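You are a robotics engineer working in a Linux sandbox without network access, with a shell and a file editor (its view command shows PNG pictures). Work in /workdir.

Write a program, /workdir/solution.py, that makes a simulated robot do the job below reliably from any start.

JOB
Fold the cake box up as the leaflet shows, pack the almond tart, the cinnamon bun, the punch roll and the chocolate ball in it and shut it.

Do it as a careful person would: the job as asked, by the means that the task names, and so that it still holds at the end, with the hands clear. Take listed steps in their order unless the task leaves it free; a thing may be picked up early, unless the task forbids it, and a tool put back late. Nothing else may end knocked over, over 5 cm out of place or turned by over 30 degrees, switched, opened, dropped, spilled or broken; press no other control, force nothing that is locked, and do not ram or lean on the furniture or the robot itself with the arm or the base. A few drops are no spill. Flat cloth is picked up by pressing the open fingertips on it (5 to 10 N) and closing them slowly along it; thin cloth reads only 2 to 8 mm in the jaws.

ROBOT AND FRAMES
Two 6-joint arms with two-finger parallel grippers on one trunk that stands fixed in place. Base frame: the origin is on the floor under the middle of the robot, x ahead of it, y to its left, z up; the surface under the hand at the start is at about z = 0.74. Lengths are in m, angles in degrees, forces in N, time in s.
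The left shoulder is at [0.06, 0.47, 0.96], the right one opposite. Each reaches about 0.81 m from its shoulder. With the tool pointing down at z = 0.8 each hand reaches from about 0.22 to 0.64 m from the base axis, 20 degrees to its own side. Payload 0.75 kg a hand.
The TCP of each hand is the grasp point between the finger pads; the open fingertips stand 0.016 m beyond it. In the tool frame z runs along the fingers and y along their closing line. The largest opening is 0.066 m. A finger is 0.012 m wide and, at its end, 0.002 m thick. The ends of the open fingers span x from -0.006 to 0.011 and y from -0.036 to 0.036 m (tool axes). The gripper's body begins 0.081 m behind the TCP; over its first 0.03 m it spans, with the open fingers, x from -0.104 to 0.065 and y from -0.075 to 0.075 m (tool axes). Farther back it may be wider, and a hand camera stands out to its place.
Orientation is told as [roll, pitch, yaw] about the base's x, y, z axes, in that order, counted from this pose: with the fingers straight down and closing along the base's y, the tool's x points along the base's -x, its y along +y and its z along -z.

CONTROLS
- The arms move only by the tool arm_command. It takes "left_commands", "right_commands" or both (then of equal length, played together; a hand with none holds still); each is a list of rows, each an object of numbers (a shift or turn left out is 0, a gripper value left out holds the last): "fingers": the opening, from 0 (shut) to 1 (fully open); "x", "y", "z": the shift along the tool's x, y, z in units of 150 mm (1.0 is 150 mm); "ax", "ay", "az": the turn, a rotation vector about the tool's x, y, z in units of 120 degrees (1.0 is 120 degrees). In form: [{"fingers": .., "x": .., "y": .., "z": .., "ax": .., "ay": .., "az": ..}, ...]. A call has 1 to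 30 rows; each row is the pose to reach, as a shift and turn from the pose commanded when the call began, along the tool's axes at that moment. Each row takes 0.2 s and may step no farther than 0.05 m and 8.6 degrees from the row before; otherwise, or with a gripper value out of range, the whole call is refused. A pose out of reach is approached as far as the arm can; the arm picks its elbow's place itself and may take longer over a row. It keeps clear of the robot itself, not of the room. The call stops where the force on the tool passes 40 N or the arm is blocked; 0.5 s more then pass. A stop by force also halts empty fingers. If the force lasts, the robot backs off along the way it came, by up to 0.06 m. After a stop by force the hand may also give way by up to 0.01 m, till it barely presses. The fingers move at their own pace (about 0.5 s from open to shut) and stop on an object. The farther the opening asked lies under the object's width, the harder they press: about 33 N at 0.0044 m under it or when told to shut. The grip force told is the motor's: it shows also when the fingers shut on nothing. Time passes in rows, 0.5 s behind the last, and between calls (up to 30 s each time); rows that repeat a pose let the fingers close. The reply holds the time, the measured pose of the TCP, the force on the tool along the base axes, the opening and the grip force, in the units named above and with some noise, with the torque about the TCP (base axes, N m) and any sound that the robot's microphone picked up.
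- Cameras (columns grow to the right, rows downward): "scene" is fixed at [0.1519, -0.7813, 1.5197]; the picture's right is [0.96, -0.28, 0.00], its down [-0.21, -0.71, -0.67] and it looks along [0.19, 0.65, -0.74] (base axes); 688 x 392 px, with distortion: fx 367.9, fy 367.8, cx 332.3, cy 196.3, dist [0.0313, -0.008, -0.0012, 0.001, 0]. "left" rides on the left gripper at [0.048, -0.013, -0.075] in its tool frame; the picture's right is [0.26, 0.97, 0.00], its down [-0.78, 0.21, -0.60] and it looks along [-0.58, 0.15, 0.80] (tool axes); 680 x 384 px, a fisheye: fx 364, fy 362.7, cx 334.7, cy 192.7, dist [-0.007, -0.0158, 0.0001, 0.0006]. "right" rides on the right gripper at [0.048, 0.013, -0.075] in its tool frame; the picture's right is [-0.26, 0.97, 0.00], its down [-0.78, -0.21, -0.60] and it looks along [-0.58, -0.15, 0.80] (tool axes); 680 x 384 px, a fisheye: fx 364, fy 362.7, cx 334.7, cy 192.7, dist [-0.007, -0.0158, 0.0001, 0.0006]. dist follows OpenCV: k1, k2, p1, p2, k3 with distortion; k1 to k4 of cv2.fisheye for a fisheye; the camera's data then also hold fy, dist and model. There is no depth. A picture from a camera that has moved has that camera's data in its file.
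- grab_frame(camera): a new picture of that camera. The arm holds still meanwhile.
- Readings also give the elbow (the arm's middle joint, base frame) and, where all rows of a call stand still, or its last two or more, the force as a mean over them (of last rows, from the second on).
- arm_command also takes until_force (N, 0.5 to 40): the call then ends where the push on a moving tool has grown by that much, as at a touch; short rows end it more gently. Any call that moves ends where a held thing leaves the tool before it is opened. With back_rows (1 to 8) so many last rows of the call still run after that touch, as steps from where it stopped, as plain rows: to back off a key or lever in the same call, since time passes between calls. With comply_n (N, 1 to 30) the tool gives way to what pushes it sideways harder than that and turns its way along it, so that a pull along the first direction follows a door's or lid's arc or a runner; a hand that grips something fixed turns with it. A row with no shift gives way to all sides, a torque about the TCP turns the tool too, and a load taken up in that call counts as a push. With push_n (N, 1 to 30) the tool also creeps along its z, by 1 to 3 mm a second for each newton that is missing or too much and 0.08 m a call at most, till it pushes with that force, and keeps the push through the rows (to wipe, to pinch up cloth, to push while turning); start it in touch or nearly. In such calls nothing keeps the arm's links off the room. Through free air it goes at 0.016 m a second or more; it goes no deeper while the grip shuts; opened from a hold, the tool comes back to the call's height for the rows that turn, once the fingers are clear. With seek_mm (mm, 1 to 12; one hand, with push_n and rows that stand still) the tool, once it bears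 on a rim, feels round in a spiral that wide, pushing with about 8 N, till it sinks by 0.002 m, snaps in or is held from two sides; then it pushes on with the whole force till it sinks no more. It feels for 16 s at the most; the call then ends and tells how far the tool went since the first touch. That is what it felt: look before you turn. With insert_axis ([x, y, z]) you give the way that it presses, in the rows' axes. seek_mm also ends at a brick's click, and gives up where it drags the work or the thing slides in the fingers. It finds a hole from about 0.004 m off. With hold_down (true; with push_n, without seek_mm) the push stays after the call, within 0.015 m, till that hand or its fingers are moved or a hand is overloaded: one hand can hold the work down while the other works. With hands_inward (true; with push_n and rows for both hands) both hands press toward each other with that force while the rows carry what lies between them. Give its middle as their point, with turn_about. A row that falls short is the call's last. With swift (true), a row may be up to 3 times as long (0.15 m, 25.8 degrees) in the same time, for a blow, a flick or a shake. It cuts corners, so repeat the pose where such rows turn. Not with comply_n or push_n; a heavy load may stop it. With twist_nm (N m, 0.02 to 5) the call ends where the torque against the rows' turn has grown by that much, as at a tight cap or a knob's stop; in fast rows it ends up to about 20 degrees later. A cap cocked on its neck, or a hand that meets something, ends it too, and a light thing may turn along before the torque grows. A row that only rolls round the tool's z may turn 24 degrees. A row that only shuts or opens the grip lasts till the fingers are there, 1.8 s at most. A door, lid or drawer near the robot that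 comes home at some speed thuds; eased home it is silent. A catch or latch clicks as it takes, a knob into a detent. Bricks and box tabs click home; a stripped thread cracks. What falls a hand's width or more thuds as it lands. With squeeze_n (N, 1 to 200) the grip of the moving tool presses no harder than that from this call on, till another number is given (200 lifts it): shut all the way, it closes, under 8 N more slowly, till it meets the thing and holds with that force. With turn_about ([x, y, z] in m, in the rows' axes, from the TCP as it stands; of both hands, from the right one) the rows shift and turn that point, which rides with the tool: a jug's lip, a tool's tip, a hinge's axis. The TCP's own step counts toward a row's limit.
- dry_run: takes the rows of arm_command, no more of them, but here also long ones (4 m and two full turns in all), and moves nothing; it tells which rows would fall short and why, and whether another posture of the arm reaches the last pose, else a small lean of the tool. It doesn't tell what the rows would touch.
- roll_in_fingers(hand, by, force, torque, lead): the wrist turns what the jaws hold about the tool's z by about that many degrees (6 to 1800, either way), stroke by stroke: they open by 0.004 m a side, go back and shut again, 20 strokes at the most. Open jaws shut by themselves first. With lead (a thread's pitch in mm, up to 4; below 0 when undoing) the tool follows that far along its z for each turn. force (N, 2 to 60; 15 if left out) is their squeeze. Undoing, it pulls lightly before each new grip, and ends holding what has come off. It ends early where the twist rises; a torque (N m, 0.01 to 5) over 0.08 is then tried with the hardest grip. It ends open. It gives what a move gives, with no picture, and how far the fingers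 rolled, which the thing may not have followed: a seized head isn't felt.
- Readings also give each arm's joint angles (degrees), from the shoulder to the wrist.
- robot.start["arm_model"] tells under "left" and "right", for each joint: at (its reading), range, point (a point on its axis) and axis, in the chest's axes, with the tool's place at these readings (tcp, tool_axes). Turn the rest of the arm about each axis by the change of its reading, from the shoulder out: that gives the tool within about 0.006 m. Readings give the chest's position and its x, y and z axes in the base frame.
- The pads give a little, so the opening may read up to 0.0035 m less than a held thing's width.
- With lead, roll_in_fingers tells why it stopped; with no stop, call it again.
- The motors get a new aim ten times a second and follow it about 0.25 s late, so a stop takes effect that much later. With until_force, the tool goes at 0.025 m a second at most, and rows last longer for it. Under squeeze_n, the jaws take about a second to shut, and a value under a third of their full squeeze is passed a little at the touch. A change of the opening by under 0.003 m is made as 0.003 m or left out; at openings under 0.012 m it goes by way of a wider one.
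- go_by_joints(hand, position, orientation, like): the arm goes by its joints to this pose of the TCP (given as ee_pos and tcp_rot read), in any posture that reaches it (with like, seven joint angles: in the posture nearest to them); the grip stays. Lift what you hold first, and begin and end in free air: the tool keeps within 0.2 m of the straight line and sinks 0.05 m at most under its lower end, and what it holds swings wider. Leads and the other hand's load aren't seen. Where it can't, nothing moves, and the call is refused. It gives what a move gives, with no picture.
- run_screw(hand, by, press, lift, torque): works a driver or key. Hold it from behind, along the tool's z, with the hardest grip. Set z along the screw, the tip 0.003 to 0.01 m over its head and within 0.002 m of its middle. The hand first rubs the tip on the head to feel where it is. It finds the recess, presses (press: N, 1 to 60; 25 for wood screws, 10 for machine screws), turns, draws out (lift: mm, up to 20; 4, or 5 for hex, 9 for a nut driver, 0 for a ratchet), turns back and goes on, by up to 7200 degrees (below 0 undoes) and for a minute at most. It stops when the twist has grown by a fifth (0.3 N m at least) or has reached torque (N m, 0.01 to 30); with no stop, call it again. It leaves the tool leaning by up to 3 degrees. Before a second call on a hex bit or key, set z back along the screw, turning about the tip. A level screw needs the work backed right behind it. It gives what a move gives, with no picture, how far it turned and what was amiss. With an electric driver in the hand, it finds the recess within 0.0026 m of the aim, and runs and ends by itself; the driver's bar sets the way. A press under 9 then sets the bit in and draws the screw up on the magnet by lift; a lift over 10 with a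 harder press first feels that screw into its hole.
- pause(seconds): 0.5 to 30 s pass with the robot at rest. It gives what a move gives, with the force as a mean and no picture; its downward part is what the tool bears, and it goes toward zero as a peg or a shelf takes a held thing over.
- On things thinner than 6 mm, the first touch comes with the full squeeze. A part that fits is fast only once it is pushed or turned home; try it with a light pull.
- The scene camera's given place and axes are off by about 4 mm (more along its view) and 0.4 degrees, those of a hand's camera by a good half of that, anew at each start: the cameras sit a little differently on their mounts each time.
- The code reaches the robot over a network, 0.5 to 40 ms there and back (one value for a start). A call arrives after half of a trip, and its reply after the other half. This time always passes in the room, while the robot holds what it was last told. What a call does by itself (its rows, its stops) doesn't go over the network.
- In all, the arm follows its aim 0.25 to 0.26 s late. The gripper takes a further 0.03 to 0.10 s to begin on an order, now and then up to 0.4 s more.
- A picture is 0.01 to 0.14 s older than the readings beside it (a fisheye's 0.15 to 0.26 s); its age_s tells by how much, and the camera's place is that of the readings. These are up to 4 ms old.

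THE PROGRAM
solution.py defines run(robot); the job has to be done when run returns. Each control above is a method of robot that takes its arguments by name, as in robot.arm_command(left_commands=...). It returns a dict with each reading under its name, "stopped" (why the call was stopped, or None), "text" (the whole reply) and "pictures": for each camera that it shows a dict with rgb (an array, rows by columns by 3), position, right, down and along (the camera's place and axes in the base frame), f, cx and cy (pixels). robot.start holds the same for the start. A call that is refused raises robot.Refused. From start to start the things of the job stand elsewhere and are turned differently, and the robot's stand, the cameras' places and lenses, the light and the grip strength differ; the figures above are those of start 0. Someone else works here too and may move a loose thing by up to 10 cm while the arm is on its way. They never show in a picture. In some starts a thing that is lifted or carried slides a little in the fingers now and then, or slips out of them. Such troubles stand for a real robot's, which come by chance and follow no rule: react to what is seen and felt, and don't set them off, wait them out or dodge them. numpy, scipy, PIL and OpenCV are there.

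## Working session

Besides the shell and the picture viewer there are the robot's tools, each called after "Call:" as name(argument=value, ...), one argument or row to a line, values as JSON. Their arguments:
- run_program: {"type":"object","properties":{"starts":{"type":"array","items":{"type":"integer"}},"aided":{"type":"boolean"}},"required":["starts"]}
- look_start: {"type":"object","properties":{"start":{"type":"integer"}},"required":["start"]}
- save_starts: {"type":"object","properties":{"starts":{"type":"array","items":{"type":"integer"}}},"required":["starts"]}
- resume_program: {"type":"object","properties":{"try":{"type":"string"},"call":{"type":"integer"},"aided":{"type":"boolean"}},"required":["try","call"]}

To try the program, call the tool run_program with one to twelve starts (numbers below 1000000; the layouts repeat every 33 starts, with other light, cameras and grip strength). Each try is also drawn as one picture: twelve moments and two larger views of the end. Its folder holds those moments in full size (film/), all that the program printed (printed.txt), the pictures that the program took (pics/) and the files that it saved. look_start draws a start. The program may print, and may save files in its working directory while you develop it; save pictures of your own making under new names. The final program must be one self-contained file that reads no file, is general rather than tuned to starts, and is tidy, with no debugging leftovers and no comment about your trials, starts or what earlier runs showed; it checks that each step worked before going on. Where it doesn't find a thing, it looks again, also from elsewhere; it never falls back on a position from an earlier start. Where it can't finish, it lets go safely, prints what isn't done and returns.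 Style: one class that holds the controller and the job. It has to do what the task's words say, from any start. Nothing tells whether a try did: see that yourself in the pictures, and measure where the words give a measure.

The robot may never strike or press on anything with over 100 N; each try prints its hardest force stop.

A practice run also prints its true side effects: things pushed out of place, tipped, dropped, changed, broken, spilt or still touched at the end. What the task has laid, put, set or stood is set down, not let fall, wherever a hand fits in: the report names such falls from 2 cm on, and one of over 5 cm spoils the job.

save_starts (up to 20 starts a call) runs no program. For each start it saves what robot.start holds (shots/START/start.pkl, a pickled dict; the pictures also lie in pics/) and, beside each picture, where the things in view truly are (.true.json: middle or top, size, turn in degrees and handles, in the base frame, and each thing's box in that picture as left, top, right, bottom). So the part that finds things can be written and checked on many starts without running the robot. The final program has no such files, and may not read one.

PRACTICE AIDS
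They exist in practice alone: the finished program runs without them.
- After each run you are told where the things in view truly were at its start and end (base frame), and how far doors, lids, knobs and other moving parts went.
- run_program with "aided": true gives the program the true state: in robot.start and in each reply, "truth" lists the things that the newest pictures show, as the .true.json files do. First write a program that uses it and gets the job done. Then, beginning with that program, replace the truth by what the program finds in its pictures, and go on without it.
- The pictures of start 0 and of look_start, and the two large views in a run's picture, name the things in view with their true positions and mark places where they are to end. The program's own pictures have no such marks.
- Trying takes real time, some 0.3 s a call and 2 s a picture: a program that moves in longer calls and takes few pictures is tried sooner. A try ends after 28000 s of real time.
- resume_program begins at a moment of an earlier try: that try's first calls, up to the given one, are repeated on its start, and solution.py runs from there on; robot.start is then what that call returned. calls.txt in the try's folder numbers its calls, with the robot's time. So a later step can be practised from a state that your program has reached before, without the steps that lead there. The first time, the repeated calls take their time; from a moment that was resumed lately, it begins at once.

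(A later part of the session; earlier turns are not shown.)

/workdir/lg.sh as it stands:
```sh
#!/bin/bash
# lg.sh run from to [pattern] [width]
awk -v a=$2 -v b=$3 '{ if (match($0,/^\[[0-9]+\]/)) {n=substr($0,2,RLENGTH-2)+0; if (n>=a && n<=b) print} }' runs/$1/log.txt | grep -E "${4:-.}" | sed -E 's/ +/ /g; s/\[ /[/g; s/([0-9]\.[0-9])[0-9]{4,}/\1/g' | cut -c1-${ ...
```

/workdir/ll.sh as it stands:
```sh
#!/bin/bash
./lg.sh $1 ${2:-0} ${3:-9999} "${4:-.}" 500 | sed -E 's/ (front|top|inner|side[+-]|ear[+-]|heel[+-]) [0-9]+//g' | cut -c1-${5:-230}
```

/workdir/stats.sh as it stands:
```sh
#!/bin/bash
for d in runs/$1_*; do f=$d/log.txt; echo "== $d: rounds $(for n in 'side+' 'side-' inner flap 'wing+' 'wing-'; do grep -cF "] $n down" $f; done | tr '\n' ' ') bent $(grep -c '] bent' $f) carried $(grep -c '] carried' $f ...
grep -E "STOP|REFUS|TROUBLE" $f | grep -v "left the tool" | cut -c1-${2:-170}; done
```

Call:
run_program(
  starts=[10,21,22,24,25,26,27,28,29,31,32],
  aided=true,
)

```text
start 10: the program ran to its end; ended at 1485 s after 1209 calls; force stops 0; side effects: none; picture: runs/083_start10/film.png
truly, at the start (base frame, m): cake box middle [0.36, -0.033, 0.741], turned 150.0 degrees; almond tart middle [0.376, 0.209, 0.752], turned -99.0 degrees; cake box inside top [0.359, -0.034, 0.742], turned 150.0 degrees; cinnamon bun middle [0.368, 0.37, 0.753], turned -107.0 degrees; punch roll middle [0.213, 0.184, 0.752], turned -106.0 degrees; chocolate ball middle [0.54, 0.176, 0.756], turned 60.0 degrees; cake box right side middle [0.265, 0.023, 0.741], turned to -0.0 degrees (shut 90.0, open 0.0); cake box front wall middle [0.417, 0.065, 0.741], turned to -0.0 degrees (shut 90.0, open 0.0); cake box back wall middle [0.302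, -0.13, 0.741], turned to -0.0 degrees (shut 90.0, open 0.0); cake box left side middle [0.454, -0.088, 0.741], turned to -0.0 degrees (shut 90.0, open 0.0); cake box wall top middle [0.431, 0.089, 0.741], turned to -0.0 degrees (shut 90.0, open 0.0); cake box right front ear middle [0.323, 0.121, 0.741], turned to -0.0 degrees (shut 90.0, open 0.0); cake box right back ear middle [0.208, -0.074, 0.741], turned to 0.0 degrees (shut 90.0, open 0.0); cake box inner wall middle [0.446, 0.113, 0.741], turned to -0.0 degrees (shut 90.0, open 0.0); cake box left front ear middle [0.512, 0.01, 0.741], turned to -0.0 degrees (shut 90.0, open 0.0); cake box left back ear middle [0.397, -0.185, 0.741], turned to 0.0 degrees (shut 90.0, open 0.0)
truly, at the end (base frame, m): cake box inside top [0.355, 0.009, 0.742], turned -179.0 degrees; cake box wall top middle [0.353, 0.095, 0.793], turned to 83.8 degrees (shut 90.0, open 0.0); cake box front wall middle [0.353, 0.097, 0.767], turned to 89.5 degrees (shut 90.0, open 0.0); cake box inner wall middle [0.353, 0.092, 0.768], turned to 95.4 degrees (shut 90.0, open 0.0); cake box lid flap middle [0.353, 0.089, 0.769], turned to 87.1 degrees (shut 90.0, open 0.0); cake box right back ear middle [0.301, -0.076, 0.767], turned to 89.5 degrees (shut 90.0, open 0.0); cake box back wall middle [0.357, -0.078, 0.767], turned to 87.8 degrees (shut 90.0, open 0.0)
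truly, parts that move: cake box right side turns from 90 (shut) to 0 (open) degrees: -0 at the start, -0 to 154.3 on the way, 89.6 at the end; cake box front wall turns from 90 (shut) to 0 (open) degrees: -0 at the start, -0.8 to 90.9 on the way, 89.5 at the end; cake box back wall turns from 90 (shut) to 0 (open) degrees: -0 at the start, -2 to 90.5 on the way, 87.8 at the end; cake box left side turns from 90 (shut) to 0 (open) degrees: -0 at the start, -0 to 153 on the way, 89.3 at the end; cake box wall top turns from 90 (shut) to 0 (open) degrees: -0 at the start, -1.4 to 88.4 on the way, 83.8 at the end; cake box right front ear turns from 90 (shut) to 0 (open) degrees: -0 at the start, -30.3 to 155.8 on the way, 89.6 at the end; cake box right back ear turns from 90 (shut) to 0 (open) degrees: 0 at the start, -30.7 to 172 on the way, 89.5 at the end; cake box inner wall turns from 90 (shut) to 0 (open) degrees: -0 at the start, -0.1 to 126.8 on the way, 95.4 at the end
checkpoints 239 468 498 662 697 957 990 1154 1208 real 1757

start 21: the program ran to its end; ended at 1630 s after 1248 calls; force stops 0; side effects: none; picture: runs/083_start21/film.png
truly, at the start (base frame, m): cake box middle [0.373, -0.157, 0.741], turned -169.0 degrees; almond tart middle [0.363, 0.06, 0.752], turned -7.0 degrees; cake box inside top [0.373, -0.158, 0.742], turned -169.0 degrees; cinnamon bun middle [0.501, 0.266, 0.753], turned 31.0 degrees; punch roll middle [0.445, 0.139, 0.752], turned 136.0 degrees; chocolate ball middle [0.522, 0.012, 0.756], turned -107.0 degrees; cake box right side middle [0.266, -0.179, 0.741], turned to -0.0 degrees (shut 90.0, open 0.0); cake box front wall middle [0.351, -0.046, 0.741], turned to -0.0 degrees (shut 90.0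, open 0.0); cake box right front ear middle [0.243, -0.067, 0.741], turned to -0.0 degrees (shut 90.0, open 0.0); cake box wall top middle [0.345, -0.018, 0.741], turned to -0.0 degrees (shut 90.0, open 0.0); cake box inner wall middle [0.34, 0.009, 0.741], turned to -0.0 degrees (shut 90.0, open 0.0); cake box left side middle [0.481, -0.136, 0.741], turned to -0.0 degrees (shut 90.0, open 0.0); cake box back wall middle [0.395, -0.268, 0.741], turned to -0.0 degrees (shut 90.0, open 0.0); cake box left front ear middle [0.458, -0.024, 0.741], turned to -0.0 degrees (shut 90.0, open 0.0); cake box right back ear middle [0.288, -0.289, 0.741], turned to 0.0 degrees (shut 90.0, open 0.0); cake box left back ear middle [0.502, -0.246, 0.741], turned to 0.0 degrees (shut 90.0, open 0.0)
truly, at the end (base frame, m): cake box inside top [0.352, 0.019, 0.742], turned -180.0 degrees; cake box wall top middle [0.352, 0.105, 0.793], turned to 85.1 degrees (shut 90.0, open 0.0); cake box front wall middle [0.352, 0.107, 0.767], turned to 89.5 degrees (shut 90.0, open 0.0); cake box inner wall middle [0.352, 0.102, 0.768], turned to 94.1 degrees (shut 90.0, open 0.0); cake box lid flap middle [0.352, 0.099, 0.772], turned to 87.9 degrees (shut 90.0, open 0.0); cake box right back ear middle [0.296, -0.065, 0.767], turned to 89.9 degrees (shut 90.0, open 0.0); cake box back wall middle [0.352, -0.068, 0.767], turned to 87.7 degrees (shut 90.0, open 0.0); cake box lid middle [0.352, 0.014, 0.794], turned to 91.9 degrees (shut 90.0, open 0.0); cake box right lid wing middle [0.271, 0.018, 0.773], turned to 88.5 degrees (shut 90.0, open 0.0); cake box right side middle [0.268, 0.02, 0.767], turned to 89.6 degrees (shut 90.0, open 0.0)
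truly, parts that move: cake box right side turns from 90 (shut) to 0 (open) degrees: -0 at the start, -0 to 149.8 on the way, 89.6 at the end; cake box front wall turns from 90 (shut) to 0 (open) degrees: -0 at the start, -0.1 to 90.8 on the way, 89.5 at the end; cake box right front ear turns from 90 (shut) to 0 (open) degrees: -0 at the start, -15.8 to 158.2 on the way, 89.6 at the end; cake box wall top turns from 90 (shut) to 0 (open) degrees: -0 at the start, -0.2 to 90.5 on the way, 85.1 at the end; cake box inner wall turns from 90 (shut) to 0 (open) degrees: -0 at the start, -0 to 128.1 on the way, 94.1 at the end; cake box left side turns from 90 (shut) to 0 (open) degrees: -0 at the start, -0 to 154.5 on the way, 89.2 at the end; cake box back wall turns from 90 (shut) to 0 (open) degrees: -0 at the start, -3.2 to 90.5 on the way, 87.7 at the end; cake box left front ear turns from 90 (shut) to 0 (open) degrees: -0 at the start, -30.5 to 158.9 on the way, 89.6 at the end
checkpoints 164 405 446 587 623 953 986 1149 1247 real 1902

start 22: the program ran to its end; ended at 1604 s after 1197 calls; force stops 0; side effects: none; picture: runs/083_start22/film.png
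truly, at the start (base frame, m): cake box middle [0.339, -0.139, 0.741], turned 178.0 degrees; almond tart middle [0.408, 0.21, 0.752], turned 45.0 degrees; cake box inside top [0.339, -0.141, 0.742], turned 178.0 degrees; cinnamon bun middle [0.392, 0.115, 0.753], turned 1.0 degrees; punch roll middle [0.548, 0.107, 0.752], turned -37.0 degrees; chocolate ball middle [0.318, 0.177, 0.756], turned -91.0 degrees; cake box front wall middle [0.343, -0.026, 0.741], turned to -0.0 degrees (shut 90.0, open 0.0); cake box wall top middle [0.344, 0.002, 0.741], turned to -0.0 degrees (shut 90.0, open 0.0); cake box left side middle [0.448, -0.143, 0.741], turned to -0.0 degrees (shut 90.0, open 0.0); cake box right side middle [0.229, -0.136, 0.741], turned to -0.0 degrees (shut 90.0, open 0.0); cake box left front ear middle [0.452, -0.029, 0.741], turned to -0.0 degrees (shut 90.0, open 0.0); cake box inner wall middle [0.345, 0.03, 0.741], turned to -0.0 degrees (shut 90.0, open 0.0); cake box right front ear middle [0.234, -0.022, 0.741], turned to -0.0 degrees (shut 90.0, open 0.0); cake box back wall middle [0.335, -0.253, 0.741], turned to -0.0 degrees (shut 90.0, open 0.0); cake box left back ear middle [0.444, -0.256, 0.741], turned to 0.0 degrees (shut 90.0, open 0.0); cake box right back ear middle [0.226, -0.248, 0.741], turned to 0.0 degrees (shut 90.0, open 0.0)
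truly, at the end (base frame, m): cake box inside top [0.364, 0.023, 0.742], turned -180.0 degrees; cake box wall top middle [0.363, 0.109, 0.793], turned to 84.3 degrees (shut 90.0, open 0.0); cake box front wall middle [0.363, 0.112, 0.767], turned to 89.5 degrees (shut 90.0, open 0.0); cake box inner wall middle [0.363, 0.106, 0.768], turned to 95.0 degrees (shut 90.0, open 0.0); cake box lid flap middle [0.363, 0.103, 0.771], turned to 87.3 degrees (shut 90.0, open 0.0); cake box back wall middle [0.364, -0.064, 0.767], turned to 87.7 degrees (shut 90.0, open 0.0); cake box lid middle [0.364, 0.019, 0.793], turned to 92.4 degrees (shut 90.0, open 0.0); cake box right lid wing middle [0.283, 0.022, 0.772], turned to 88.8 degrees (shut 90.0, open 0.0); cake box right side middle [0.28, 0.024, 0.767], turned to 90.6 degrees (shut 90.0, open 0.0)
truly, parts that move: cake box front wall turns from 90 (shut) to 0 (open) degrees: -0 at the start, -0.1 to 90.8 on the way, 89.5 at the end; cake box wall top turns from 90 (shut) to 0 (open) degrees: -0 at the start, -2.9 to 88.9 on the way, 84.3 at the end; cake box left side turns from 90 (shut) to 0 (open) degrees: -0 at the start, -0 to 152.7 on the way, 89.6 at the end; cake box right side turns from 90 (shut) to 0 (open) degrees: -0 at the start, -0 to 152.6 on the way, 90.6 at the end; cake box left front ear turns from 90 (shut) to 0 (open) degrees: -0 at the start, -25.9 to 156.9 on the way, 89.6 at the end; cake box inner wall turns from 90 (shut) to 0 (open) degrees: -0 at the start, -0 to 128.2 on the way, 95 at the end; cake box right front ear turns from 90 (shut) to 0 (open) degrees: -0 at the start, -26.2 to 157.7 on the way, 89.6 at the end; cake box back wall turns from 90 (shut) to 0 (open) degrees: -0 at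 the start, -2.8 to 90.5 on the way, 87.7 at the end
TROUBLE in shut_box the lid does not stay shut call 1196
checkpoints 141 344 385 534 571 856 889 1053 real 1815

start 24: the program ran to its end; ended at 1462 s after 1117 calls; force stops 0; side effects: none; picture: runs/083_start24/film.png
truly, at the start (base frame, m): cake box middle [0.452, -0.161, 0.741], turned 175.0 degrees; almond tart middle [0.332, 0.276, 0.752], turned 85.0 degrees; cake box inside top [0.452, -0.162, 0.742], turned 175.0 degrees; cinnamon bun middle [0.475, 0.135, 0.753], turned 3.0 degrees; punch roll middle [0.357, 0.163, 0.752], turned 149.0 degrees; chocolate ball middle [0.412, 0.229, 0.756], turned 78.0 degrees; cake box right front ear middle [0.354, -0.037, 0.741], turned to -0.0 degrees (shut 90.0, open 0.0); cake box right side middle [0.343, -0.151, 0.741], turned to -0.0 degrees (shut 90.0, open 0.0); cake box front wall middle [0.462, -0.048, 0.741], turned to -0.0 degrees (shut 90.0, open 0.0); cake box wall top middle [0.465, -0.02, 0.741], turned to -0.0 degrees (shut 90.0, open 0.0); cake box inner wall middle [0.467, 0.008, 0.741], turned to -0.0 degrees (shut 90.0, open 0.0); cake box right back ear middle [0.333, -0.263, 0.741], turned to 0.0 degrees (shut 90.0, open 0.0); cake box back wall middle [0.442, -0.273, 0.741], turned to -0.0 degrees (shut 90.0, open 0.0); cake box left front ear middle [0.571, -0.057, 0.741], turned to -0.0 degrees (shut 90.0, open 0.0); cake box left side middle [0.561, -0.171, 0.741], turned to -0.0 degrees (shut 90.0, open 0.0); cake box right lid wing middle [0.331, -0.377, 0.741], turned to 0.0 degrees (shut 90.0, open 0.0)
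truly, at the end (base frame, m): cake box inside top [0.359, 0.015, 0.742], turned -179.0 degrees; cake box wall top middle [0.358, 0.102, 0.793], turned to 85.5 degrees (shut 90.0, open 0.0); cake box front wall middle [0.358, 0.104, 0.767], turned to 89.5 degrees (shut 90.0, open 0.0); cake box lid flap middle [0.358, 0.095, 0.773], turned to 88.1 degrees (shut 90.0, open 0.0); cake box right back ear middle [0.304, -0.069, 0.767], turned to 89.5 degrees (shut 90.0, open 0.0); cake box back wall middle [0.36, -0.072, 0.767], turned to 87.7 degrees (shut 90.0, open 0.0); cake box lid middle [0.359, 0.011, 0.794], turned to 91.6 degrees (shut 90.0, open 0.0)
truly, parts that move: cake box right front ear turns from 90 (shut) to 0 (open) degrees: -0 at the start, -27.8 to 156.9 on the way, 89.6 at the end; cake box right side turns from 90 (shut) to 0 (open) degrees: -0 at the start, -0 to 154.1 on the way, 89.1 at the end; cake box front wall turns from 90 (shut) to 0 (open) degrees: -0 at the start, -0.1 to 90.6 on the way, 89.5 at the end; cake box wall top turns from 90 (shut) to 0 (open) degrees: -0 at the start, -0.4 to 89.9 on the way, 85.5 at the end; cake box inner wall turns from 90 (shut) to 0 (open) degrees: -0 at the start, -0 to 127 on the way, 93.7 at the end; cake box right back ear turns from 90 (shut) to 0 (open) degrees: 0 at the start, -28 to 172 on the way, 89.5 at the end; cake box back wall turns from 90 (shut) to 0 (open) degrees: -0 at the start, -2.6 to 90.5 on the way, 87.7 at the end; cake box left front ear turns from 90 (shut) to 0 (open) degrees: -0 at the start, -27.5 to 159.6 on the way, 89.6 at the end
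checkpoints 139 371 410 555 589 868 900 1062 1116 real 1724

start 25: the program ran to its end; ended at 1567 s after 1187 calls; force stops 0; side effects: none; picture: runs/083_start25/film.png
truly, at the start (base frame, m): cake box middle [0.382, -0.135, 0.741], turned -169.0 degrees; almond tart middle [0.302, 0.163, 0.752], turned -117.0 degrees; cake box inside top [0.382, -0.136, 0.742], turned -169.0 degrees; cinnamon bun middle [0.551, 0.305, 0.753], turned -130.0 degrees; punch roll middle [0.598, 0.084, 0.752], turned -87.0 degrees; chocolate ball middle [0.475, 0.269, 0.756], turned -83.0 degrees; cake box front wall middle [0.36, -0.024, 0.741], turned to -0.0 degrees (shut 90.0, open 0.0); cake box wall top middle [0.355, 0.004, 0.741], turned to -0.0 degrees (shut 90.0, open 0.0); cake box right front ear middle [0.253, -0.044, 0.741], turned to -0.0 degrees (shut 90.0, open 0.0); cake box right side middle [0.275, -0.156, 0.741], turned to -0.0 degrees (shut 90.0, open 0.0); cake box inner wall middle [0.35, 0.031, 0.741], turned to -0.0 degrees (shut 90.0, open 0.0); cake box left front ear middle [0.468, -0.002, 0.741], turned to -0.0 degrees (shut 90.0, open 0.0); cake box left side middle [0.49, -0.114, 0.741], turned to -0.0 degrees (shut 90.0, open 0.0); cake box back wall middle [0.404, -0.246, 0.741], turned to -0.0 degrees (shut 90.0, open 0.0); cake box right back ear middle [0.297, -0.266, 0.741], turned to 0.0 degrees (shut 90.0, open 0.0); cake box left back ear middle [0.511, -0.224, 0.741], turned to 0.0 degrees (shut 90.0, open 0.0)
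truly, at the end (base frame, m): cake box inside top [0.354, 0.026, 0.742], turned -179.0 degrees; cake box wall top middle [0.353, 0.113, 0.793], turned to 85.5 degrees (shut 90.0, open 0.0); cake box front wall middle [0.353, 0.115, 0.767], turned to 89.5 degrees (shut 90.0, open 0.0); cake box inner wall middle [0.353, 0.11, 0.768], turned to 93.9 degrees (shut 90.0, open 0.0); cake box lid flap middle [0.353, 0.106, 0.772], turned to 87.6 degrees (shut 90.0, open 0.0); cake box back wall middle [0.356, -0.061, 0.767], turned to 87.7 degrees (shut 90.0, open 0.0); cake box lid middle [0.354, 0.022, 0.793], turned to 92.1 degrees (shut 90.0, open 0.0); cake box right lid wing middle [0.274, 0.025, 0.773], turned to 88.8 degrees (shut 90.0, open 0.0); cake box right side middle [0.271, 0.026, 0.767], turned to 90.6 degrees (shut 90.0, open 0.0)
truly, parts that move: cake box front wall turns from 90 (shut) to 0 (open) degrees: -0 at the start, -0.1 to 91.2 on the way, 89.5 at the end; cake box wall top turns from 90 (shut) to 0 (open) degrees: -0 at the start, -2.7 to 89.9 on the way, 85.5 at the end; cake box right front ear turns from 90 (shut) to 0 (open) degrees: -0 at the start, -24.7 to 159.6 on the way, 89.6 at the end; cake box right side turns from 90 (shut) to 0 (open) degrees: -0 at the start, -0 to 152.8 on the way, 90.6 at the end; cake box inner wall turns from 90 (shut) to 0 (open) degrees: -0 at the start, -0.1 to 127 on the way, 93.9 at the end; cake box left front ear turns from 90 (shut) to 0 (open) degrees: -0 at the start, -31.5 to 152.2 on the way, 89.6 at the end; cake box left side turns from 90 (shut) to 0 (open) degrees: -0 at the start, -0 to 154.8 on the way, 90.8 at the end; cake box back wall turns from 90 (shut) to 0 (open) degrees: -0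 at the start, -3 to 90.5 on the way, 87.7 at the end
checkpoints 155 389 430 577 611 883 916 1078 1186 real 1824

start 26: the program ran to its end; ended at 1465 s after 1136 calls; force stops 0; side effects: none; picture: runs/083_start26/film.png
truly, at the start (base frame, m): cake box middle [0.455, -0.099, 0.741], turned -179.0 degrees; almond tart middle [0.335, 0.232, 0.752], turned 108.0 degrees; cake box inside top [0.455, -0.1, 0.742], turned -179.0 degrees; cinnamon bun middle [0.503, 0.174, 0.753], turned 52.0 degrees; punch roll middle [0.437, 0.248, 0.752], turned -168.0 degrees; chocolate ball middle [0.527, 0.103, 0.757], turned -4.0 degrees; cake box right side middle [0.346, -0.101, 0.741], turned to -0.0 degrees (shut 90.0, open 0.0); cake box right front ear middle [0.344, 0.013, 0.741], turned to -0.0 degrees (shut 90.0, open 0.0); cake box front wall middle [0.453, 0.015, 0.741], turned to -0.0 degrees (shut 90.0, open 0.0); cake box right back ear middle [0.348, -0.213, 0.741], turned to 0.0 degrees (shut 90.0, open 0.0); cake box wall top middle [0.452, 0.043, 0.741], turned to -0.0 degrees (shut 90.0, open 0.0); cake box inner wall middle [0.452, 0.071, 0.741], turned to -0.0 degrees (shut 90.0, open 0.0); cake box back wall middle [0.458, -0.212, 0.741], turned to 0.0 degrees (shut 90.0, open 0.0); cake box left side middle [0.565, -0.096, 0.741], turned to 0.0 degrees (shut 90.0, open 0.0); cake box left front ear middle [0.562, 0.018, 0.741], turned to 0.0 degrees (shut 90.0, open 0.0); cake box right lid wing middle [0.359, -0.327, 0.741], turned to 0.0 degrees (shut 90.0, open 0.0)
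truly, at the end (base frame, m): cake box inside top [0.359, 0.015, 0.742], turned -179.0 degrees; cake box wall top middle [0.357, 0.102, 0.793], turned to 85.9 degrees (shut 90.0, open 0.0); cake box front wall middle [0.357, 0.104, 0.767], turned to 89.5 degrees (shut 90.0, open 0.0); cake box lid flap middle [0.358, 0.095, 0.773], turned to 88.2 degrees (shut 90.0, open 0.0); cake box back wall middle [0.36, -0.072, 0.767], turned to 87.7 degrees (shut 90.0, open 0.0); cake box lid middle [0.359, 0.011, 0.794], turned to 91.6 degrees (shut 90.0, open 0.0); cake box right lid wing middle [0.279, 0.014, 0.773], turned to 91.8 degrees (shut 90.0, open 0.0)
truly, parts that move: cake box right side turns from 90 (shut) to 0 (open) degrees: -0 at the start, -0 to 155.2 on the way, 90.3 at the end; cake box right front ear turns from 90 (shut) to 0 (open) degrees: -0 at the start, -31.3 to 157.3 on the way, 89.6 at the end; cake box front wall turns from 90 (shut) to 0 (open) degrees: -0 at the start, -0.2 to 92.9 on the way, 89.5 at the end; cake box right back ear turns from 90 (shut) to 0 (open) degrees: 0 at the start, -31.7 to 172 on the way, 89.5 at the end; cake box wall top turns from 90 (shut) to 0 (open) degrees: -0 at the start, -2.3 to 90.6 on the way, 85.9 at the end; cake box inner wall turns from 90 (shut) to 0 (open) degrees: -0 at the start, -0 to 140.6 on the way, 93.3 at the end; cake box back wall turns from 90 (shut) to 0 (open) degrees: 0 at the start, -3.5 to 90.5 on the way, 87.7 at the end; cake box left side turns from 90 (shut) to 0 (open) degrees: 0 at the start, 0 to 154.1 on the way, 89.1 at the end
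checkpoints 149 356 386 533 568 887 920 1083 1135 real 1771

start 27: the program ran to its end; ended at 1597 s after 1273 calls; force stops 1, the hardest at 42 N; side effects: none; picture: runs/083_start27/film.png
truly, at the start (base frame, m): cake box middle [0.31, -0.11, 0.741], turned -177.0 degrees; almond tart middle [0.481, 0.09, 0.752], turned 113.0 degrees; cake box inside top [0.31, -0.111, 0.742], turned -177.0 degrees; cinnamon bun middle [0.551, 0.18, 0.753], turned -135.0 degrees; punch roll middle [0.388, 0.245, 0.752], turned -137.0 degrees; chocolate ball middle [0.575, -0.032, 0.756], turned 0.0 degrees; cake box left side middle [0.419, -0.105, 0.741], turned to -0.0 degrees (shut 90.0, open 0.0); cake box back wall middle [0.315, -0.223, 0.741], turned to -0.0 degrees (shut 90.0, open 0.0); cake box front wall middle [0.305, 0.003, 0.741], turned to -0.0 degrees (shut 90.0, open 0.0); cake box right side middle [0.2, -0.115, 0.741], turned to -0.0 degrees (shut 90.0, open 0.0); cake box left back ear middle [0.424, -0.217, 0.741], turned to 0.0 degrees (shut 90.0, open 0.0); cake box left front ear middle [0.414, 0.009, 0.741], turned to -0.0 degrees (shut 90.0, open 0.0); cake box wall top middle [0.304, 0.032, 0.741], turned to -0.0 degrees (shut 90.0, open 0.0); cake box inner wall middle [0.302, 0.06, 0.741], turned to -0.0 degrees (shut 90.0, open 0.0); cake box right back ear middle [0.206, -0.227, 0.741], turned to 0.0 degrees (shut 90.0, open 0.0); cake box right front ear middle [0.196, -0.001, 0.741], turned to -0.0 degrees (shut 90.0, open 0.0)
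truly, at the end (base frame, m): cake box inside top [0.358, 0.022, 0.742], turned -180.0 degrees; cake box wall top middle [0.358, 0.108, 0.793], turned to 84.4 degrees (shut 90.0, open 0.0); cake box front wall middle [0.358, 0.11, 0.767], turned to 89.5 degrees (shut 90.0, open 0.0); cake box lid flap middle [0.358, 0.101, 0.773], turned to 88.0 degrees (shut 90.0, open 0.0); cake box back wall middle [0.358, -0.065, 0.767], turned to 87.7 degrees (shut 90.0, open 0.0); cake box lid middle [0.358, 0.017, 0.794], turned to 91.8 degrees (shut 90.0, open 0.0); cake box right lid wing middle [0.277, 0.021, 0.773], turned to 88.6 degrees (shut 90.0, open 0.0); cake box right side middle [0.274, 0.023, 0.767], turned to 90.3 degrees (shut 90.0, open 0.0)
truly, parts that move: cake box left side turns from 90 (shut) to 0 (open) degrees: -0 at the start, -0 to 153.1 on the way, 89.9 at the end; cake box back wall turns from 90 (shut) to 0 (open) degrees: -0 at the start, -2.8 to 90.5 on the way, 87.7 at the end; cake box front wall turns from 90 (shut) to 0 (open) degrees: -0 at the start, -3.7 to 90.9 on the way, 89.5 at the end; cake box right side turns from 90 (shut) to 0 (open) degrees: -0 at the start, -0 to 152.3 on the way, 90.3 at the end; cake box left back ear turns from 90 (shut) to 0 (open) degrees: 0 at the start, -27 to 172 on the way, 89.5 at the end; cake box left front ear turns from 90 (shut) to 0 (open) degrees: -0 at the start, -26.6 to 160.4 on the way, 89.6 at the end; cake box wall top turns from 90 (shut) to 0 (open) degrees: -0 at the start, -6.6 to 89 on the way, 84.4 at the end; cake box inner wall turns from 90 (shut) to 0 (open) degrees: -0 at the start, -0 to 126.3 on the way, 94.8 at the end
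checkpoints 207 429 457 599 635 1014 1047 1218 1272 real 1878

start 28: the program ran to its end; ended at 1501 s after 1212 calls; force stops 0; side effects: none; picture: runs/083_start28/film.png
truly, at the start (base frame, m): cake box middle [0.349, -0.249, 0.741], turned 167.0 degrees; almond tart middle [0.412, 0.036, 0.752], turned 81.0 degrees; cake box inside top [0.349, -0.25, 0.742], turned 167.0 degrees; cinnamon bun middle [0.583, 0.078, 0.753], turned -101.0 degrees; punch roll middle [0.266, 0.167, 0.752], turned 53.0 degrees; chocolate ball middle [0.298, 0.084, 0.756], turned -142.0 degrees; cake box right side middle [0.242, -0.225, 0.741], turned to -0.0 degrees (shut 90.0, open 0.0); cake box front wall middle [0.374, -0.138, 0.741], turned to -0.0 degrees (shut 90.0, open 0.0); cake box back wall middle [0.324, -0.359, 0.741], turned to -0.0 degrees (shut 90.0, open 0.0); cake box left side middle [0.456, -0.273, 0.741], turned to -0.0 degrees (shut 90.0, open 0.0); cake box right front ear middle [0.267, -0.113, 0.741], turned to -0.0 degrees (shut 90.0, open 0.0); cake box inner wall middle [0.386, -0.083, 0.741], turned to -0.0 degrees (shut 90.0, open 0.0); cake box wall top middle [0.38, -0.111, 0.741], turned to -0.0 degrees (shut 90.0, open 0.0); cake box right back ear middle [0.218, -0.334, 0.741], turned to 0.0 degrees (shut 90.0, open 0.0); cake box left front ear middle [0.481, -0.162, 0.741], turned to -0.0 degrees (shut 90.0, open 0.0); cake box left back ear middle [0.431, -0.382, 0.741], turned to 0.0 degrees (shut 90.0, open 0.0)
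truly, at the end (base frame, m): cake box inside top [0.361, 0.013, 0.742], turned -179.0 degrees; cake box wall top middle [0.36, 0.1, 0.793], turned to 83.9 degrees (shut 90.0, open 0.0); cake box front wall middle [0.36, 0.102, 0.767], turned to 89.5 degrees (shut 90.0, open 0.0); cake box lid flap middle [0.36, 0.093, 0.774], turned to 88.3 degrees (shut 90.0, open 0.0); cake box back wall middle [0.363, -0.074, 0.767], turned to 87.7 degrees (shut 90.0, open 0.0); cake box lid middle [0.361, 0.009, 0.794], turned to 91.5 degrees (shut 90.0, open 0.0); cake box right lid wing middle [0.281, 0.012, 0.774], turned to 88.9 degrees (shut 90.0, open 0.0)
truly, parts that move: cake box right side turns from 90 (shut) to 0 (open) degrees: -0 at the start, -0 to 151.2 on the way, 90.2 at the end; cake box front wall turns from 90 (shut) to 0 (open) degrees: -0 at the start, -0.2 to 91.5 on the way, 89.5 at the end; cake box back wall turns from 90 (shut) to 0 (open) degrees: -0 at the start, -3 to 90.5 on the way, 87.7 at the end; cake box left side turns from 90 (shut) to 0 (open) degrees: -0 at the start, -0 to 153.7 on the way, 89.1 at the end; cake box right front ear turns from 90 (shut) to 0 (open) degrees: -0 at the start, -20.4 to 158.6 on the way, 89.6 at the end; cake box inner wall turns from 90 (shut) to 0 (open) degrees: -0 at the start, -0 to 128.6 on the way, 95.3 at the end; cake box wall top turns from 90 (shut) to 0 (open) degrees: -0 at the start, -2.8 to 89.3 on the way, 83.9 at the end; cake box right back ear turns from 90 (shut) to 0 (open) degrees: 0 at the start, -20.7 to 172 on the way, 89.5 at the end
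checkpoints 205 395 425 575 609 911 945 1141 1211 real 1754

start 29: the program ran to its end; ended at 1517 s after 1144 calls; force stops 0; side effects: punch roll broken; picture: runs/083_start29/film.png
truly, at the start (base frame, m): cake box middle [0.393, -0.247, 0.741], turned -138.0 degrees; almond tart middle [0.36, 0.287, 0.752], turned 19.0 degrees; cake box inside top [0.394, -0.248, 0.742], turned -138.0 degrees; cinnamon bun middle [0.499, 0.107, 0.753], turned -168.0 degrees; punch roll middle [0.389, 0.065, 0.752], turned 123.0 degrees; chocolate ball middle [0.328, 0.191, 0.756], turned -5.0 degrees; cake box left front ear middle [0.398, -0.089, 0.741], turned to -0.0 degrees (shut 90.0, open 0.0); cake box wall top middle [0.298, -0.141, 0.741], turned to -0.0 degrees (shut 90.0, open 0.0); cake box inner wall middle [0.28, -0.12, 0.741], turned to -0.0 degrees (shut 90.0, open 0.0); cake box front wall middle [0.317, -0.162, 0.741], turned to -0.0 degrees (shut 90.0, open 0.0); cake box left side middle [0.475, -0.173, 0.741], turned to -0.0 degrees (shut 90.0, open 0.0); cake box right front ear middle [0.236, -0.235, 0.741], turned to -0.0 degrees (shut 90.0, open 0.0); cake box right side middle [0.312, -0.32, 0.741], turned to -0.0 degrees (shut 90.0, open 0.0); cake box left back ear middle [0.549, -0.257, 0.741], turned to 0.0 degrees (shut 90.0, open 0.0); cake box back wall middle [0.469, -0.331, 0.741], turned to -0.0 degrees (shut 90.0, open 0.0); cake box right back ear middle [0.387, -0.403, 0.741], turned to 0.0 degrees (shut 90.0, open 0.0)
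truly, at the end (base frame, m): cake box inside top [0.361, 0.018, 0.742], turned -179.0 degrees; cake box wall top middle [0.36, 0.104, 0.793], turned to 87.2 degrees (shut 90.0, open 0.0); cake box front wall middle [0.36, 0.106, 0.767], turned to 89.5 degrees (shut 90.0, open 0.0); cake box lid flap middle [0.36, 0.098, 0.774], turned to 88.3 degrees (shut 90.0, open 0.0); cake box back wall middle [0.362, -0.069, 0.767], turned to 87.6 degrees (shut 90.0, open 0.0); cake box lid middle [0.361, 0.013, 0.794], turned to 91.4 degrees (shut 90.0, open 0.0); cake box right lid wing middle [0.28, 0.017, 0.774], turned to 88.6 degrees (shut 90.0, open 0.0); cake box right side middle [0.277, 0.018, 0.767], turned to 90.1 degrees (shut 90.0, open 0.0)
truly, parts that move: cake box left front ear turns from 90 (shut) to 0 (open) degrees: -0 at the start, -26.2 to 156.6 on the way, 89.6 at the end; cake box wall top turns from 90 (shut) to 0 (open) degrees: -0 at the start, -2.8 to 91.1 on the way, 87.2 at the end; cake box inner wall turns from 90 (shut) to 0 (open) degrees: -0 at the start, -0.1 to 127.3 on the way, 92 at the end; cake box front wall turns from 90 (shut) to 0 (open) degrees: -0 at the start, -0.7 to 90.9 on the way, 89.5 at the end; cake box left side turns from 90 (shut) to 0 (open) degrees: -0 at the start, -0 to 153 on the way, 90.3 at the end; cake box right front ear turns from 90 (shut) to 0 (open) degrees: -0 at the start, -28.4 to 158 on the way, 89.6 at the end; cake box right side turns from 90 (shut) to 0 (open) degrees: -0 at the start, -0 to 154.7 on the way, 90.1 at the end; cake box left back ear turns from 90 (shut) to 0 (open) degrees: 0 at the start, -26.5 to 172 on the way, 89.5 at the end
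checkpoints 139 331 370 535 571 875 908 1071 1143 real 1792

start 31: the program ran to its end; ended at 149 s after 200 calls; force stops 0; side effects: none; picture: runs/083_start31/film.png
truly, at the start (base frame, m): cake box middle [0.424, -0.147, 0.741], turned -171.0 degrees; almond tart middle [0.264, 0.127, 0.752], turned -43.0 degrees; cake box inside top [0.424, -0.148, 0.742], turned -171.0 degrees; cinnamon bun middle [0.423, 0.373, 0.753], turned 133.0 degrees; punch roll middle [0.431, 0.156, 0.752], turned 131.0 degrees; chocolate ball middle [0.539, 0.236, 0.756], turned -109.0 degrees; cake box right front ear middle [0.299, -0.051, 0.741], turned to -0.0 degrees (shut 90.0, open 0.0); cake box front wall middle [0.407, -0.035, 0.741], turned to -0.0 degrees (shut 90.0, open 0.0); cake box wall top middle [0.403, -0.007, 0.741], turned to -0.0 degrees (shut 90.0, open 0.0); cake box inner wall middle [0.399, 0.02, 0.741], turned to -0.0 degrees (shut 90.0, open 0.0); cake box right side middle [0.315, -0.163, 0.741], turned to -0.0 degrees (shut 90.0, open 0.0); cake box left front ear middle [0.515, -0.018, 0.741], turned to -0.0 degrees (shut 90.0, open 0.0); cake box left side middle [0.532, -0.131, 0.741], turned to -0.0 degrees (shut 90.0, open 0.0); cake box right back ear middle [0.332, -0.275, 0.741], turned to 0.0 degrees (shut 90.0, open 0.0); cake box back wall middle [0.441, -0.259, 0.741], turned to -0.0 degrees (shut 90.0, open 0.0); cake box leaflet middle [0.691, -0.032, 0.873], turned -81.0 degrees
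truly, at the end (base frame, m): cake box middle [0.424, -0.147, 0.741], turned -171.0 degrees; almond tart middle [0.264, 0.127, 0.752], turned -43.0 degrees; cake box inside top [0.424, -0.148, 0.742], turned -171.0 degrees; cinnamon bun middle [0.423, 0.373, 0.753], turned 133.0 degrees; punch roll middle [0.431, 0.156, 0.752], turned 131.0 degrees; cake box right lid wing middle [0.358, -0.386, 0.741], turned to 0.0 degrees (shut 90.0, open 0.0); cake box right back ear middle [0.332, -0.275, 0.741], turned to 0.0 degrees (shut 90.0, open 0.0); cake box lid middle [0.457, -0.367, 0.741], turned to 0.0 degrees (shut 90.0, open 0.0); cake box lid flap middle [0.472, -0.472, 0.741], turned to 0.0 degrees (shut 90.0, open 0.0); cake box back wall middle [0.441, -0.259, 0.741], turned to -0.0 degrees (shut 90.0, open 0.0); cake box right side middle [0.315, -0.163, 0.741], turned to -0.0 degrees (shut 90.0, open 0.0); cake box left lid wing middle [0.557, -0.356, 0.741], turned to 0.0 degrees (shut 90.0, open 0.0); cake box left back ear middle [0.548, -0.242, 0.741], turned to 0.0 degrees (shut 90.0, open 0.0); cake box right front ear middle [0.299, -0.051, 0.741], turned to -0.0 degrees (shut 90.0, open 0.0); cake box left side middle [0.532, -0.131, 0.741], turned to -0.0 degrees (shut 90.0, open 0.0)
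truly, parts that move: cake box right front ear turns from 90 (shut) to 0 (open) degrees: -0 at the start, -0 to -0 on the way, -0 at the end; cake box front wall turns from 90 (shut) to 0 (open) degrees: -0 at the start, -0 to -0 on the way, -0 at the end; cake box wall top turns from 90 (shut) to 0 (open) degrees: -0 at the start, -0 to -0 on the way, -0 at the end; cake box inner wall turns from 90 (shut) to 0 (open) degrees: -0 at the start, -0 to -0 on the way, -0 at the end; cake box right side turns from 90 (shut) to 0 (open) degrees: -0 at the start, -0 to -0 on the way, -0 at the end; cake box left front ear turns from 90 (shut) to 0 (open) degrees: -0 at the start, -0 to -0 on the way, -0 at the end; cake box left side turns from 90 (shut) to 0 (open) degrees: -0 at the start, -0 to -0 on the way, -0 at the end; cake box right back ear turns from 90 (shut) to 0 (open) degrees: 0 at the start, 0 to 0 on the way, 0 at the end
TROUBLE in prepare the almond tart stays in the way call 199
checkpoints real 144

start 32: the program ran to its end; ended at 1451 s after 1161 calls; force stops 0; side effects: none; picture: runs/083_start32/film.png
truly, at the start (base frame, m): cake box middle [0.39, -0.216, 0.741], turned -164.0 degrees; almond tart middle [0.358, 0.042, 0.752], turned 168.0 degrees; cake box inside top [0.39, -0.217, 0.742], turned -164.0 degrees; cinnamon bun middle [0.464, 0.049, 0.753], turned -25.0 degrees; punch roll middle [0.397, 0.278, 0.752], turned -37.0 degrees; chocolate ball middle [0.435, 0.127, 0.756], turned 173.0 degrees; cake box front wall middle [0.359, -0.107, 0.741], turned to 0.0 degrees (shut 90.0, open 0.0); cake box wall top middle [0.351, -0.08, 0.741], turned to 0.0 degrees (shut 90.0, open 0.0); cake box right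 front ear middle [0.254, -0.136, 0.741], turned to 0.0 degrees (shut 90.0, open 0.0); cake box inner wall middle [0.343, -0.053, 0.741], turned to 0.0 degrees (shut 90.0, open 0.0); cake box right side middle [0.285, -0.246, 0.741], turned to -0.0 degrees (shut 90.0, open 0.0); cake box left front ear middle [0.464, -0.076, 0.741], turned to -0.0 degrees (shut 90.0, open 0.0); cake box left side middle [0.495, -0.186, 0.741], turned to -0.0 degrees (shut 90.0, open 0.0); cake box back wall middle [0.421, -0.325, 0.741], turned to -0.0 degrees (shut 90.0, open 0.0); cake box right back ear middle [0.316, -0.354, 0.741], turned to 0.0 degrees (shut 90.0, open 0.0); cake box left back ear middle [0.526, -0.294, 0.741], turned to 0.0 degrees (shut 90.0, open 0.0)
truly, at the end (base frame, m): cake box inside top [0.354, 0.02, 0.742], turned -179.0 degrees; cake box wall top middle [0.353, 0.107, 0.793], turned to 85.8 degrees (shut 90.0, open 0.0); cake box front wall middle [0.353, 0.109, 0.767], turned to 89.5 degrees (shut 90.0, open 0.0); cake box lid flap middle [0.353, 0.1, 0.774], turned to 88.3 degrees (shut 90.0, open 0.0); cake box back wall middle [0.355, -0.067, 0.767], turned to 87.6 degrees (shut 90.0, open 0.0); cake box lid middle [0.354, 0.016, 0.794], turned to 91.4 degrees (shut 90.0, open 0.0); cake box right lid wing middle [0.274, 0.019, 0.774], turned to 89.6 degrees (shut 90.0, open 0.0); cake box right side middle [0.271, 0.021, 0.767], turned to 90.2 degrees (shut 90.0, open 0.0)
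truly, parts that move: cake box front wall turns from 90 (shut) to 0 (open) degrees: 0 at the start, -0.1 to 91.7 on the way, 89.5 at the end; cake box wall top turns from 90 (shut) to 0 (open) degrees: 0 at the start, -2.5 to 90.3 on the way, 85.8 at the end; cake box right front ear turns from 90 (shut) to 0 (open) degrees: 0 at the start, -25.4 to 159.3 on the way, 89.6 at the end; cake box inner wall turns from 90 (shut) to 0 (open) degrees: 0 at the start, 0 to 137 on the way, 93.4 at the end; cake box right side turns from 90 (shut) to 0 (open) degrees: -0 at the start, -0 to 153 on the way, 90.2 at the end; cake box left front ear turns from 90 (shut) to 0 (open) degrees: -0 at the start, -27.7 to 162.3 on the way, 89.6 at the end; cake box left side turns from 90 (shut) to 0 (open) degrees: -0 at the start, -0 to 154.1 on the way, 90.4 at the end; cake box back wall turns from 90 (shut) to 0 (open) degrees: -0 at the start, -3 to 90.5 on the way, 87.6 at the end
checkpoints 177 367 397 538 573 876 909 1106 1160 real 1737
```

```bash
cd /workdir && ./stats.sh 083 120; for s in 21:1149 22:1053 25:1078 28:1141 29:1071; do ./ll.sh 083_start${s%:*} ${s#*:} 2000 'see left|shown|entered' 400 | sed -E "s/box \[[^]]*\] err/err/; s/'inner': \([0-9, ]*\), //; s/tips.*\| box/box/" | cut -c1-170 | head -14; echo; done
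```

```text
== runs/083_start10: rounds 4 3 4 3 3 3  bent 7 carried 6 rolls 1 ridge 3 swept 2 grips 18 aside 2 lid 1 lowsee 
== runs/083_start21: rounds 4 3 3 5 3 4  bent 7 carried 7 rolls 1 ridge 3 swept 2 grips 21 aside 3 lid 1 lowsee 
== runs/083_start22: rounds 3 3 3 3 3 4  bent 7 carried 7 rolls 1 ridge 3 swept 2 grips 18 aside 2 lid 1 lowsee [17]0.78 [1111]0.76 [1129]0.74 
TROUBLE the lid does not stay shut
== runs/083_start24: rounds 4 3 3 3 3 4  bent 7 carried 7 rolls 1 ridge 3 swept 2 grips 18 aside 2 lid 1 lowsee [1102]0.79 
== runs/083_start25: rounds 4 3 3 4 3 3  bent 7 carried 7 rolls 1 ridge 3 swept 2 grips 18 aside 3 lid 1 lowsee 
== runs/083_start26: rounds 3 3 3 3 3 4  bent 9 carried 6 rolls 1 ridge 3 swept 2 grips 18 aside 2 lid 1 lowsee 
== runs/083_start27: rounds 4 3 3 4 6 4  bent 8 carried 6 rolls 1 ridge 3 swept 2 grips 21 aside 3 lid 1 lowsee [8]0.68 [8]0.68 [17]0.66 [17]0.65 [33]0.66 [33]0.66 [39]0.76 
[769] STOP stopped in row 1 (right hand): the force on the tool passed its limit at 42 N (the readings are from after th
== runs/083_start28: rounds 3 3 3 4 3 4  bent 6 carried 6 rolls 1 ridge 3 swept 2 grips 24 aside 4 lid 1 lowsee [17]0.66 [17]0.66 [196]0.75 
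== runs/083_start29: rounds 3 3 4 4 3 4  bent 6 carried 7 rolls 1 ridge 4 swept 2 grips 18 aside 2 lid 1 lowsee 
== runs/083_start31: rounds 0 0 0 0 0 0  bent 0 carried 0 rolls 0 ridge 0 swept 0 grips 0 aside 6 lid 0 lowsee 
TROUBLE the almond tart stays in the way
== runs/083_start32: rounds 3 3 3 3 3 4  bent 7 carried 6 rolls 1 ridge 3 swept 2 grips 21 aside 3 lid 1 lowsee 
[1170] see left 0.80 err [3. -0.4 -0.6] {'back': (90, 89), 'lid': (62, 62), 'flap': (58, 56)} [-38.0, 94.8, 134.0, 108.0]
[1170] shown 0.0
[1182] entered: box [352.6 16.8 180.3] 0 back 87 lid 80 flap 103
[1188] see left 0.85 err [3.3 -0.4 -0.5] {'back': (88, 87), 'lid': (84, 84), 'flap': (47, 92)} [116.0, 120.0, 122.0, 130.0]
[1188] shown 0.1
[1200] entered: box [352.6 17.1 180.3] 0 back 88 lid 90 flap 90
[1206] see left 0.86 err [3.5 -0.3 -0.6] {'back': (88, 88), 'lid': (92, 90), 'flap': (88, 89)} [138.0, 110.0, 110.0, 68.0]
[1206] shown 0.1
[1220] see left 0.82 err [3. 0.5 -0.6] {'back': (88, -99), 'lid': (86, 92), 'flap': (88, 88)} [150.0, 142.0, 148.0, 134.0, -73.9, -19.9, -7.9, -29.5, -90.4]
[1220] shown 0.1
[1233] see left 0.85 err [3.4 0. -0.5] {'back': (90, 90), 'lid': (92, 89), 'flap': (88, 91)} [136.0, 86.0, 86.0, 52.0]
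[1233] shown 0.0
[1247] see left 0.98 err [3.4 0.2 -0.6] {'back': (88, -99), 'lid': (92, 92), 'flap': (88, 88)} [194.0, 140.0, 146.0, 106.0, -14.7, -36.0, 4.2e-15, -16.4, -84.4]
[1247] shown 0.1

[1075] see left 0.82 err [-5.6 -3.6 -0.7] {'back': (89, 89), 'lid': (64, 64), 'flap': (53, 55)} [-18.0, 88.8, 136.0, 114.0]
[1075] shown 0.0
[1087] entered: box [363. 20.8 180.7] 0 back 87 lid 81 flap 104 wing+ 89 wing- 91
[1093] see left 0.81 err [-6.4 -3. -0.4] {'back': (88, 87), 'lid': (84, 85), 'flap': (50, 92)} [110.0, 110.0, 130.0, 128.0]
[1093] shown 0.1
[1105] entered: box [363. 21.1 180.7] 0 back 88 lid 89 flap 90 wing+ 89 wing- 91
[1111] see left 0.76 err [-6.5 -3.1 -0.7] {'back': (88, 88), 'lid': (86, 90), 'flap': (54, 89), 'heel+': (93, 90)} [70.0, 76.0, 98.0, 78.0]
[1111] shown 0.2
[1123] entered: box [363. 21.1 180.7] 0 back 88 lid 90 flap 89 wing+ 89 wing- 91
[1129] see left 0.74 err [-6.9 -1.6 0. ] {'back': (86, 88), 'lid': (87, 90), 'flap': (92, 89), 'heel+': (93, 90)} [88.0, 92.0, 80.0, 82.0]
[1129] shown 0.1
[1143] see left 0.93 err [-6.6 -1. -0.4] {'back': (87, 88), 'lid': (88, 92), 'flap': (88, 88)} [172.0, 172.0, 162.0, 136.0, -44.0, -85.9, -25.5, -22.7, -78.8]
[1143] shown 0.1
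[1155] see left 0.81 err [-6.7 -2.1 -0.6] {'back': (89, 90), 'lid': (86, 90), 'flap': (88, 90)} [128.0, 114.0, 118.0, 64.0]

[1100] see left 0.90 err [1.1 1.1 -0.1] {'back': (90, 89), 'lid': (61, 62), 'flap': (58, 56)} [-28.0, 126.7, 168.0, 146.0]
[1100] shown 0.0
[1112] entered: box [355.1 17. 181.2] 0 back 87 lid 80 flap 100
[1118] see left 0.89 err [0.9 1.3 -0.2] {'back': (88, 87), 'lid': (84, 84), 'flap': (88, 92)} [184.0, 184.0, 173.2, 84.0]
[1118] shown 0.1
[1132] see left 0.98 err [0.6 1.6 0.1] {'back': (89, -99), 'lid': (87, 92), 'flap': (88, 88)} [250.0, 230.0, 194.0, 90.0, 10.0, 28.0, 47.6, 33.6, -3.5]
[1132] shown 0.1
[1145] see left 0.90 err [0.8 1.3 -0.2] {'back': (90, 89), 'lid': (92, 90), 'flap': (88, 90)} [182.0, 152.0, 80.0, 50.0]
[1145] shown 0.1
[1159] see left 0.97 err [0.5 2.4 -0.1] {'back': (89, -99), 'lid': (87, 92), 'flap': (88, 88)} [220.0, 210.0, 173.2, 88.0, 4.0, 13.9, 32.0, 29.6, -11.5]
[1159] shown 0.1
[1172] see left 0.90 err [0.4 1.9 0. ] {'back': (90, 89), 'lid': (92, 90), 'flap': (88, 90)} [184.0, 168.0, 141.6, 56.0]
[1172] shown 0.1
[1186] see left 0.91 err [0.5 2. 0.2] {'back': (90, -99), 'lid': (87, 92), 'flap': (92, 88)} [178.0, 190.0, 174.0, 78.0, -2.0, 19.2, 38.8, 23.6, -39.5]

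[1161] see left 0.83 err [-2.7 2.6 0.1] {'back': (91, 89), 'lid': (61, 62), 'flap': (61, 57)} [-28.0, 81.6, 130.0, 108.0]
[1161] shown 0.1
[1173] entered: box [361. 13. 180.7] 0 back 87 lid 80 flap 101
[1179] see left 0.88 err [-3.6 2.5 -0.1] {'back': (89, 87), 'lid': (83, 84), 'flap': (57, 92)} [98.0, 132.0, 142.0, 106.0]
[1179] shown 0.1
[1191] entered: box [361.2 14.3 180.8] 0 back 88 lid 88 flap 90
[1197] see left 0.90 err [-2.9 2.4 -0.1] {'back': (89, 88), 'lid': (92, 89), 'flap': (88, 90)} [142.0, 110.0, 76.0, 40.0]
[1197] shown 0.1
[1211] see left 1.00 err [-3.1 2. -0. ] {'back': (89, -99), 'lid': (92, 92), 'flap': (88, 88)} [194.0, 146.0, 128.0, 106.0, -46.0, -22.7, -29.9, -23.5, -76.3]
[1211] shown 0.1

[1093] see left 0.82 err [-3.6 2.9 -0.1] {'back': (90, 90), 'lid': (60, 60), 'flap': (58, 56)} [-32.0, 98.0, 142.0, 116.0]
[1093] shown 0.0
[1105] entered: box [360.4 18.5 181. ] 0 back 87 lid 80 flap 100
[1111] see left 0.81 err [-4.6 3.3 -0.2] {'back': (88, 87), 'lid': (85, 85), 'flap': (49, 92)} [128.0, 126.0, 132.0, 128.0]
[1111] shown 0.1
[1123] entered: box [361. 19.1 180.7] 0 back 88 lid 90 flap 90
[1129] see left 0.85 err [-4.1 3.3 0.9] {'back': (89, 88), 'lid': (87, 90), 'flap': (88, 89)} [124.0, 118.0, 122.0, 64.0]
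[1129] shown 0.1
[1143] see left 0.98 err [-4.4 3.4 0.7] {'back': (89, -99), 'lid': (88, 91), 'flap': (88, 88)} [196.0, 192.0, 192.0, 140.0, -27.9, -56.0, -29.9, -25.2, -104.4]
[1143] shown 0.1
```

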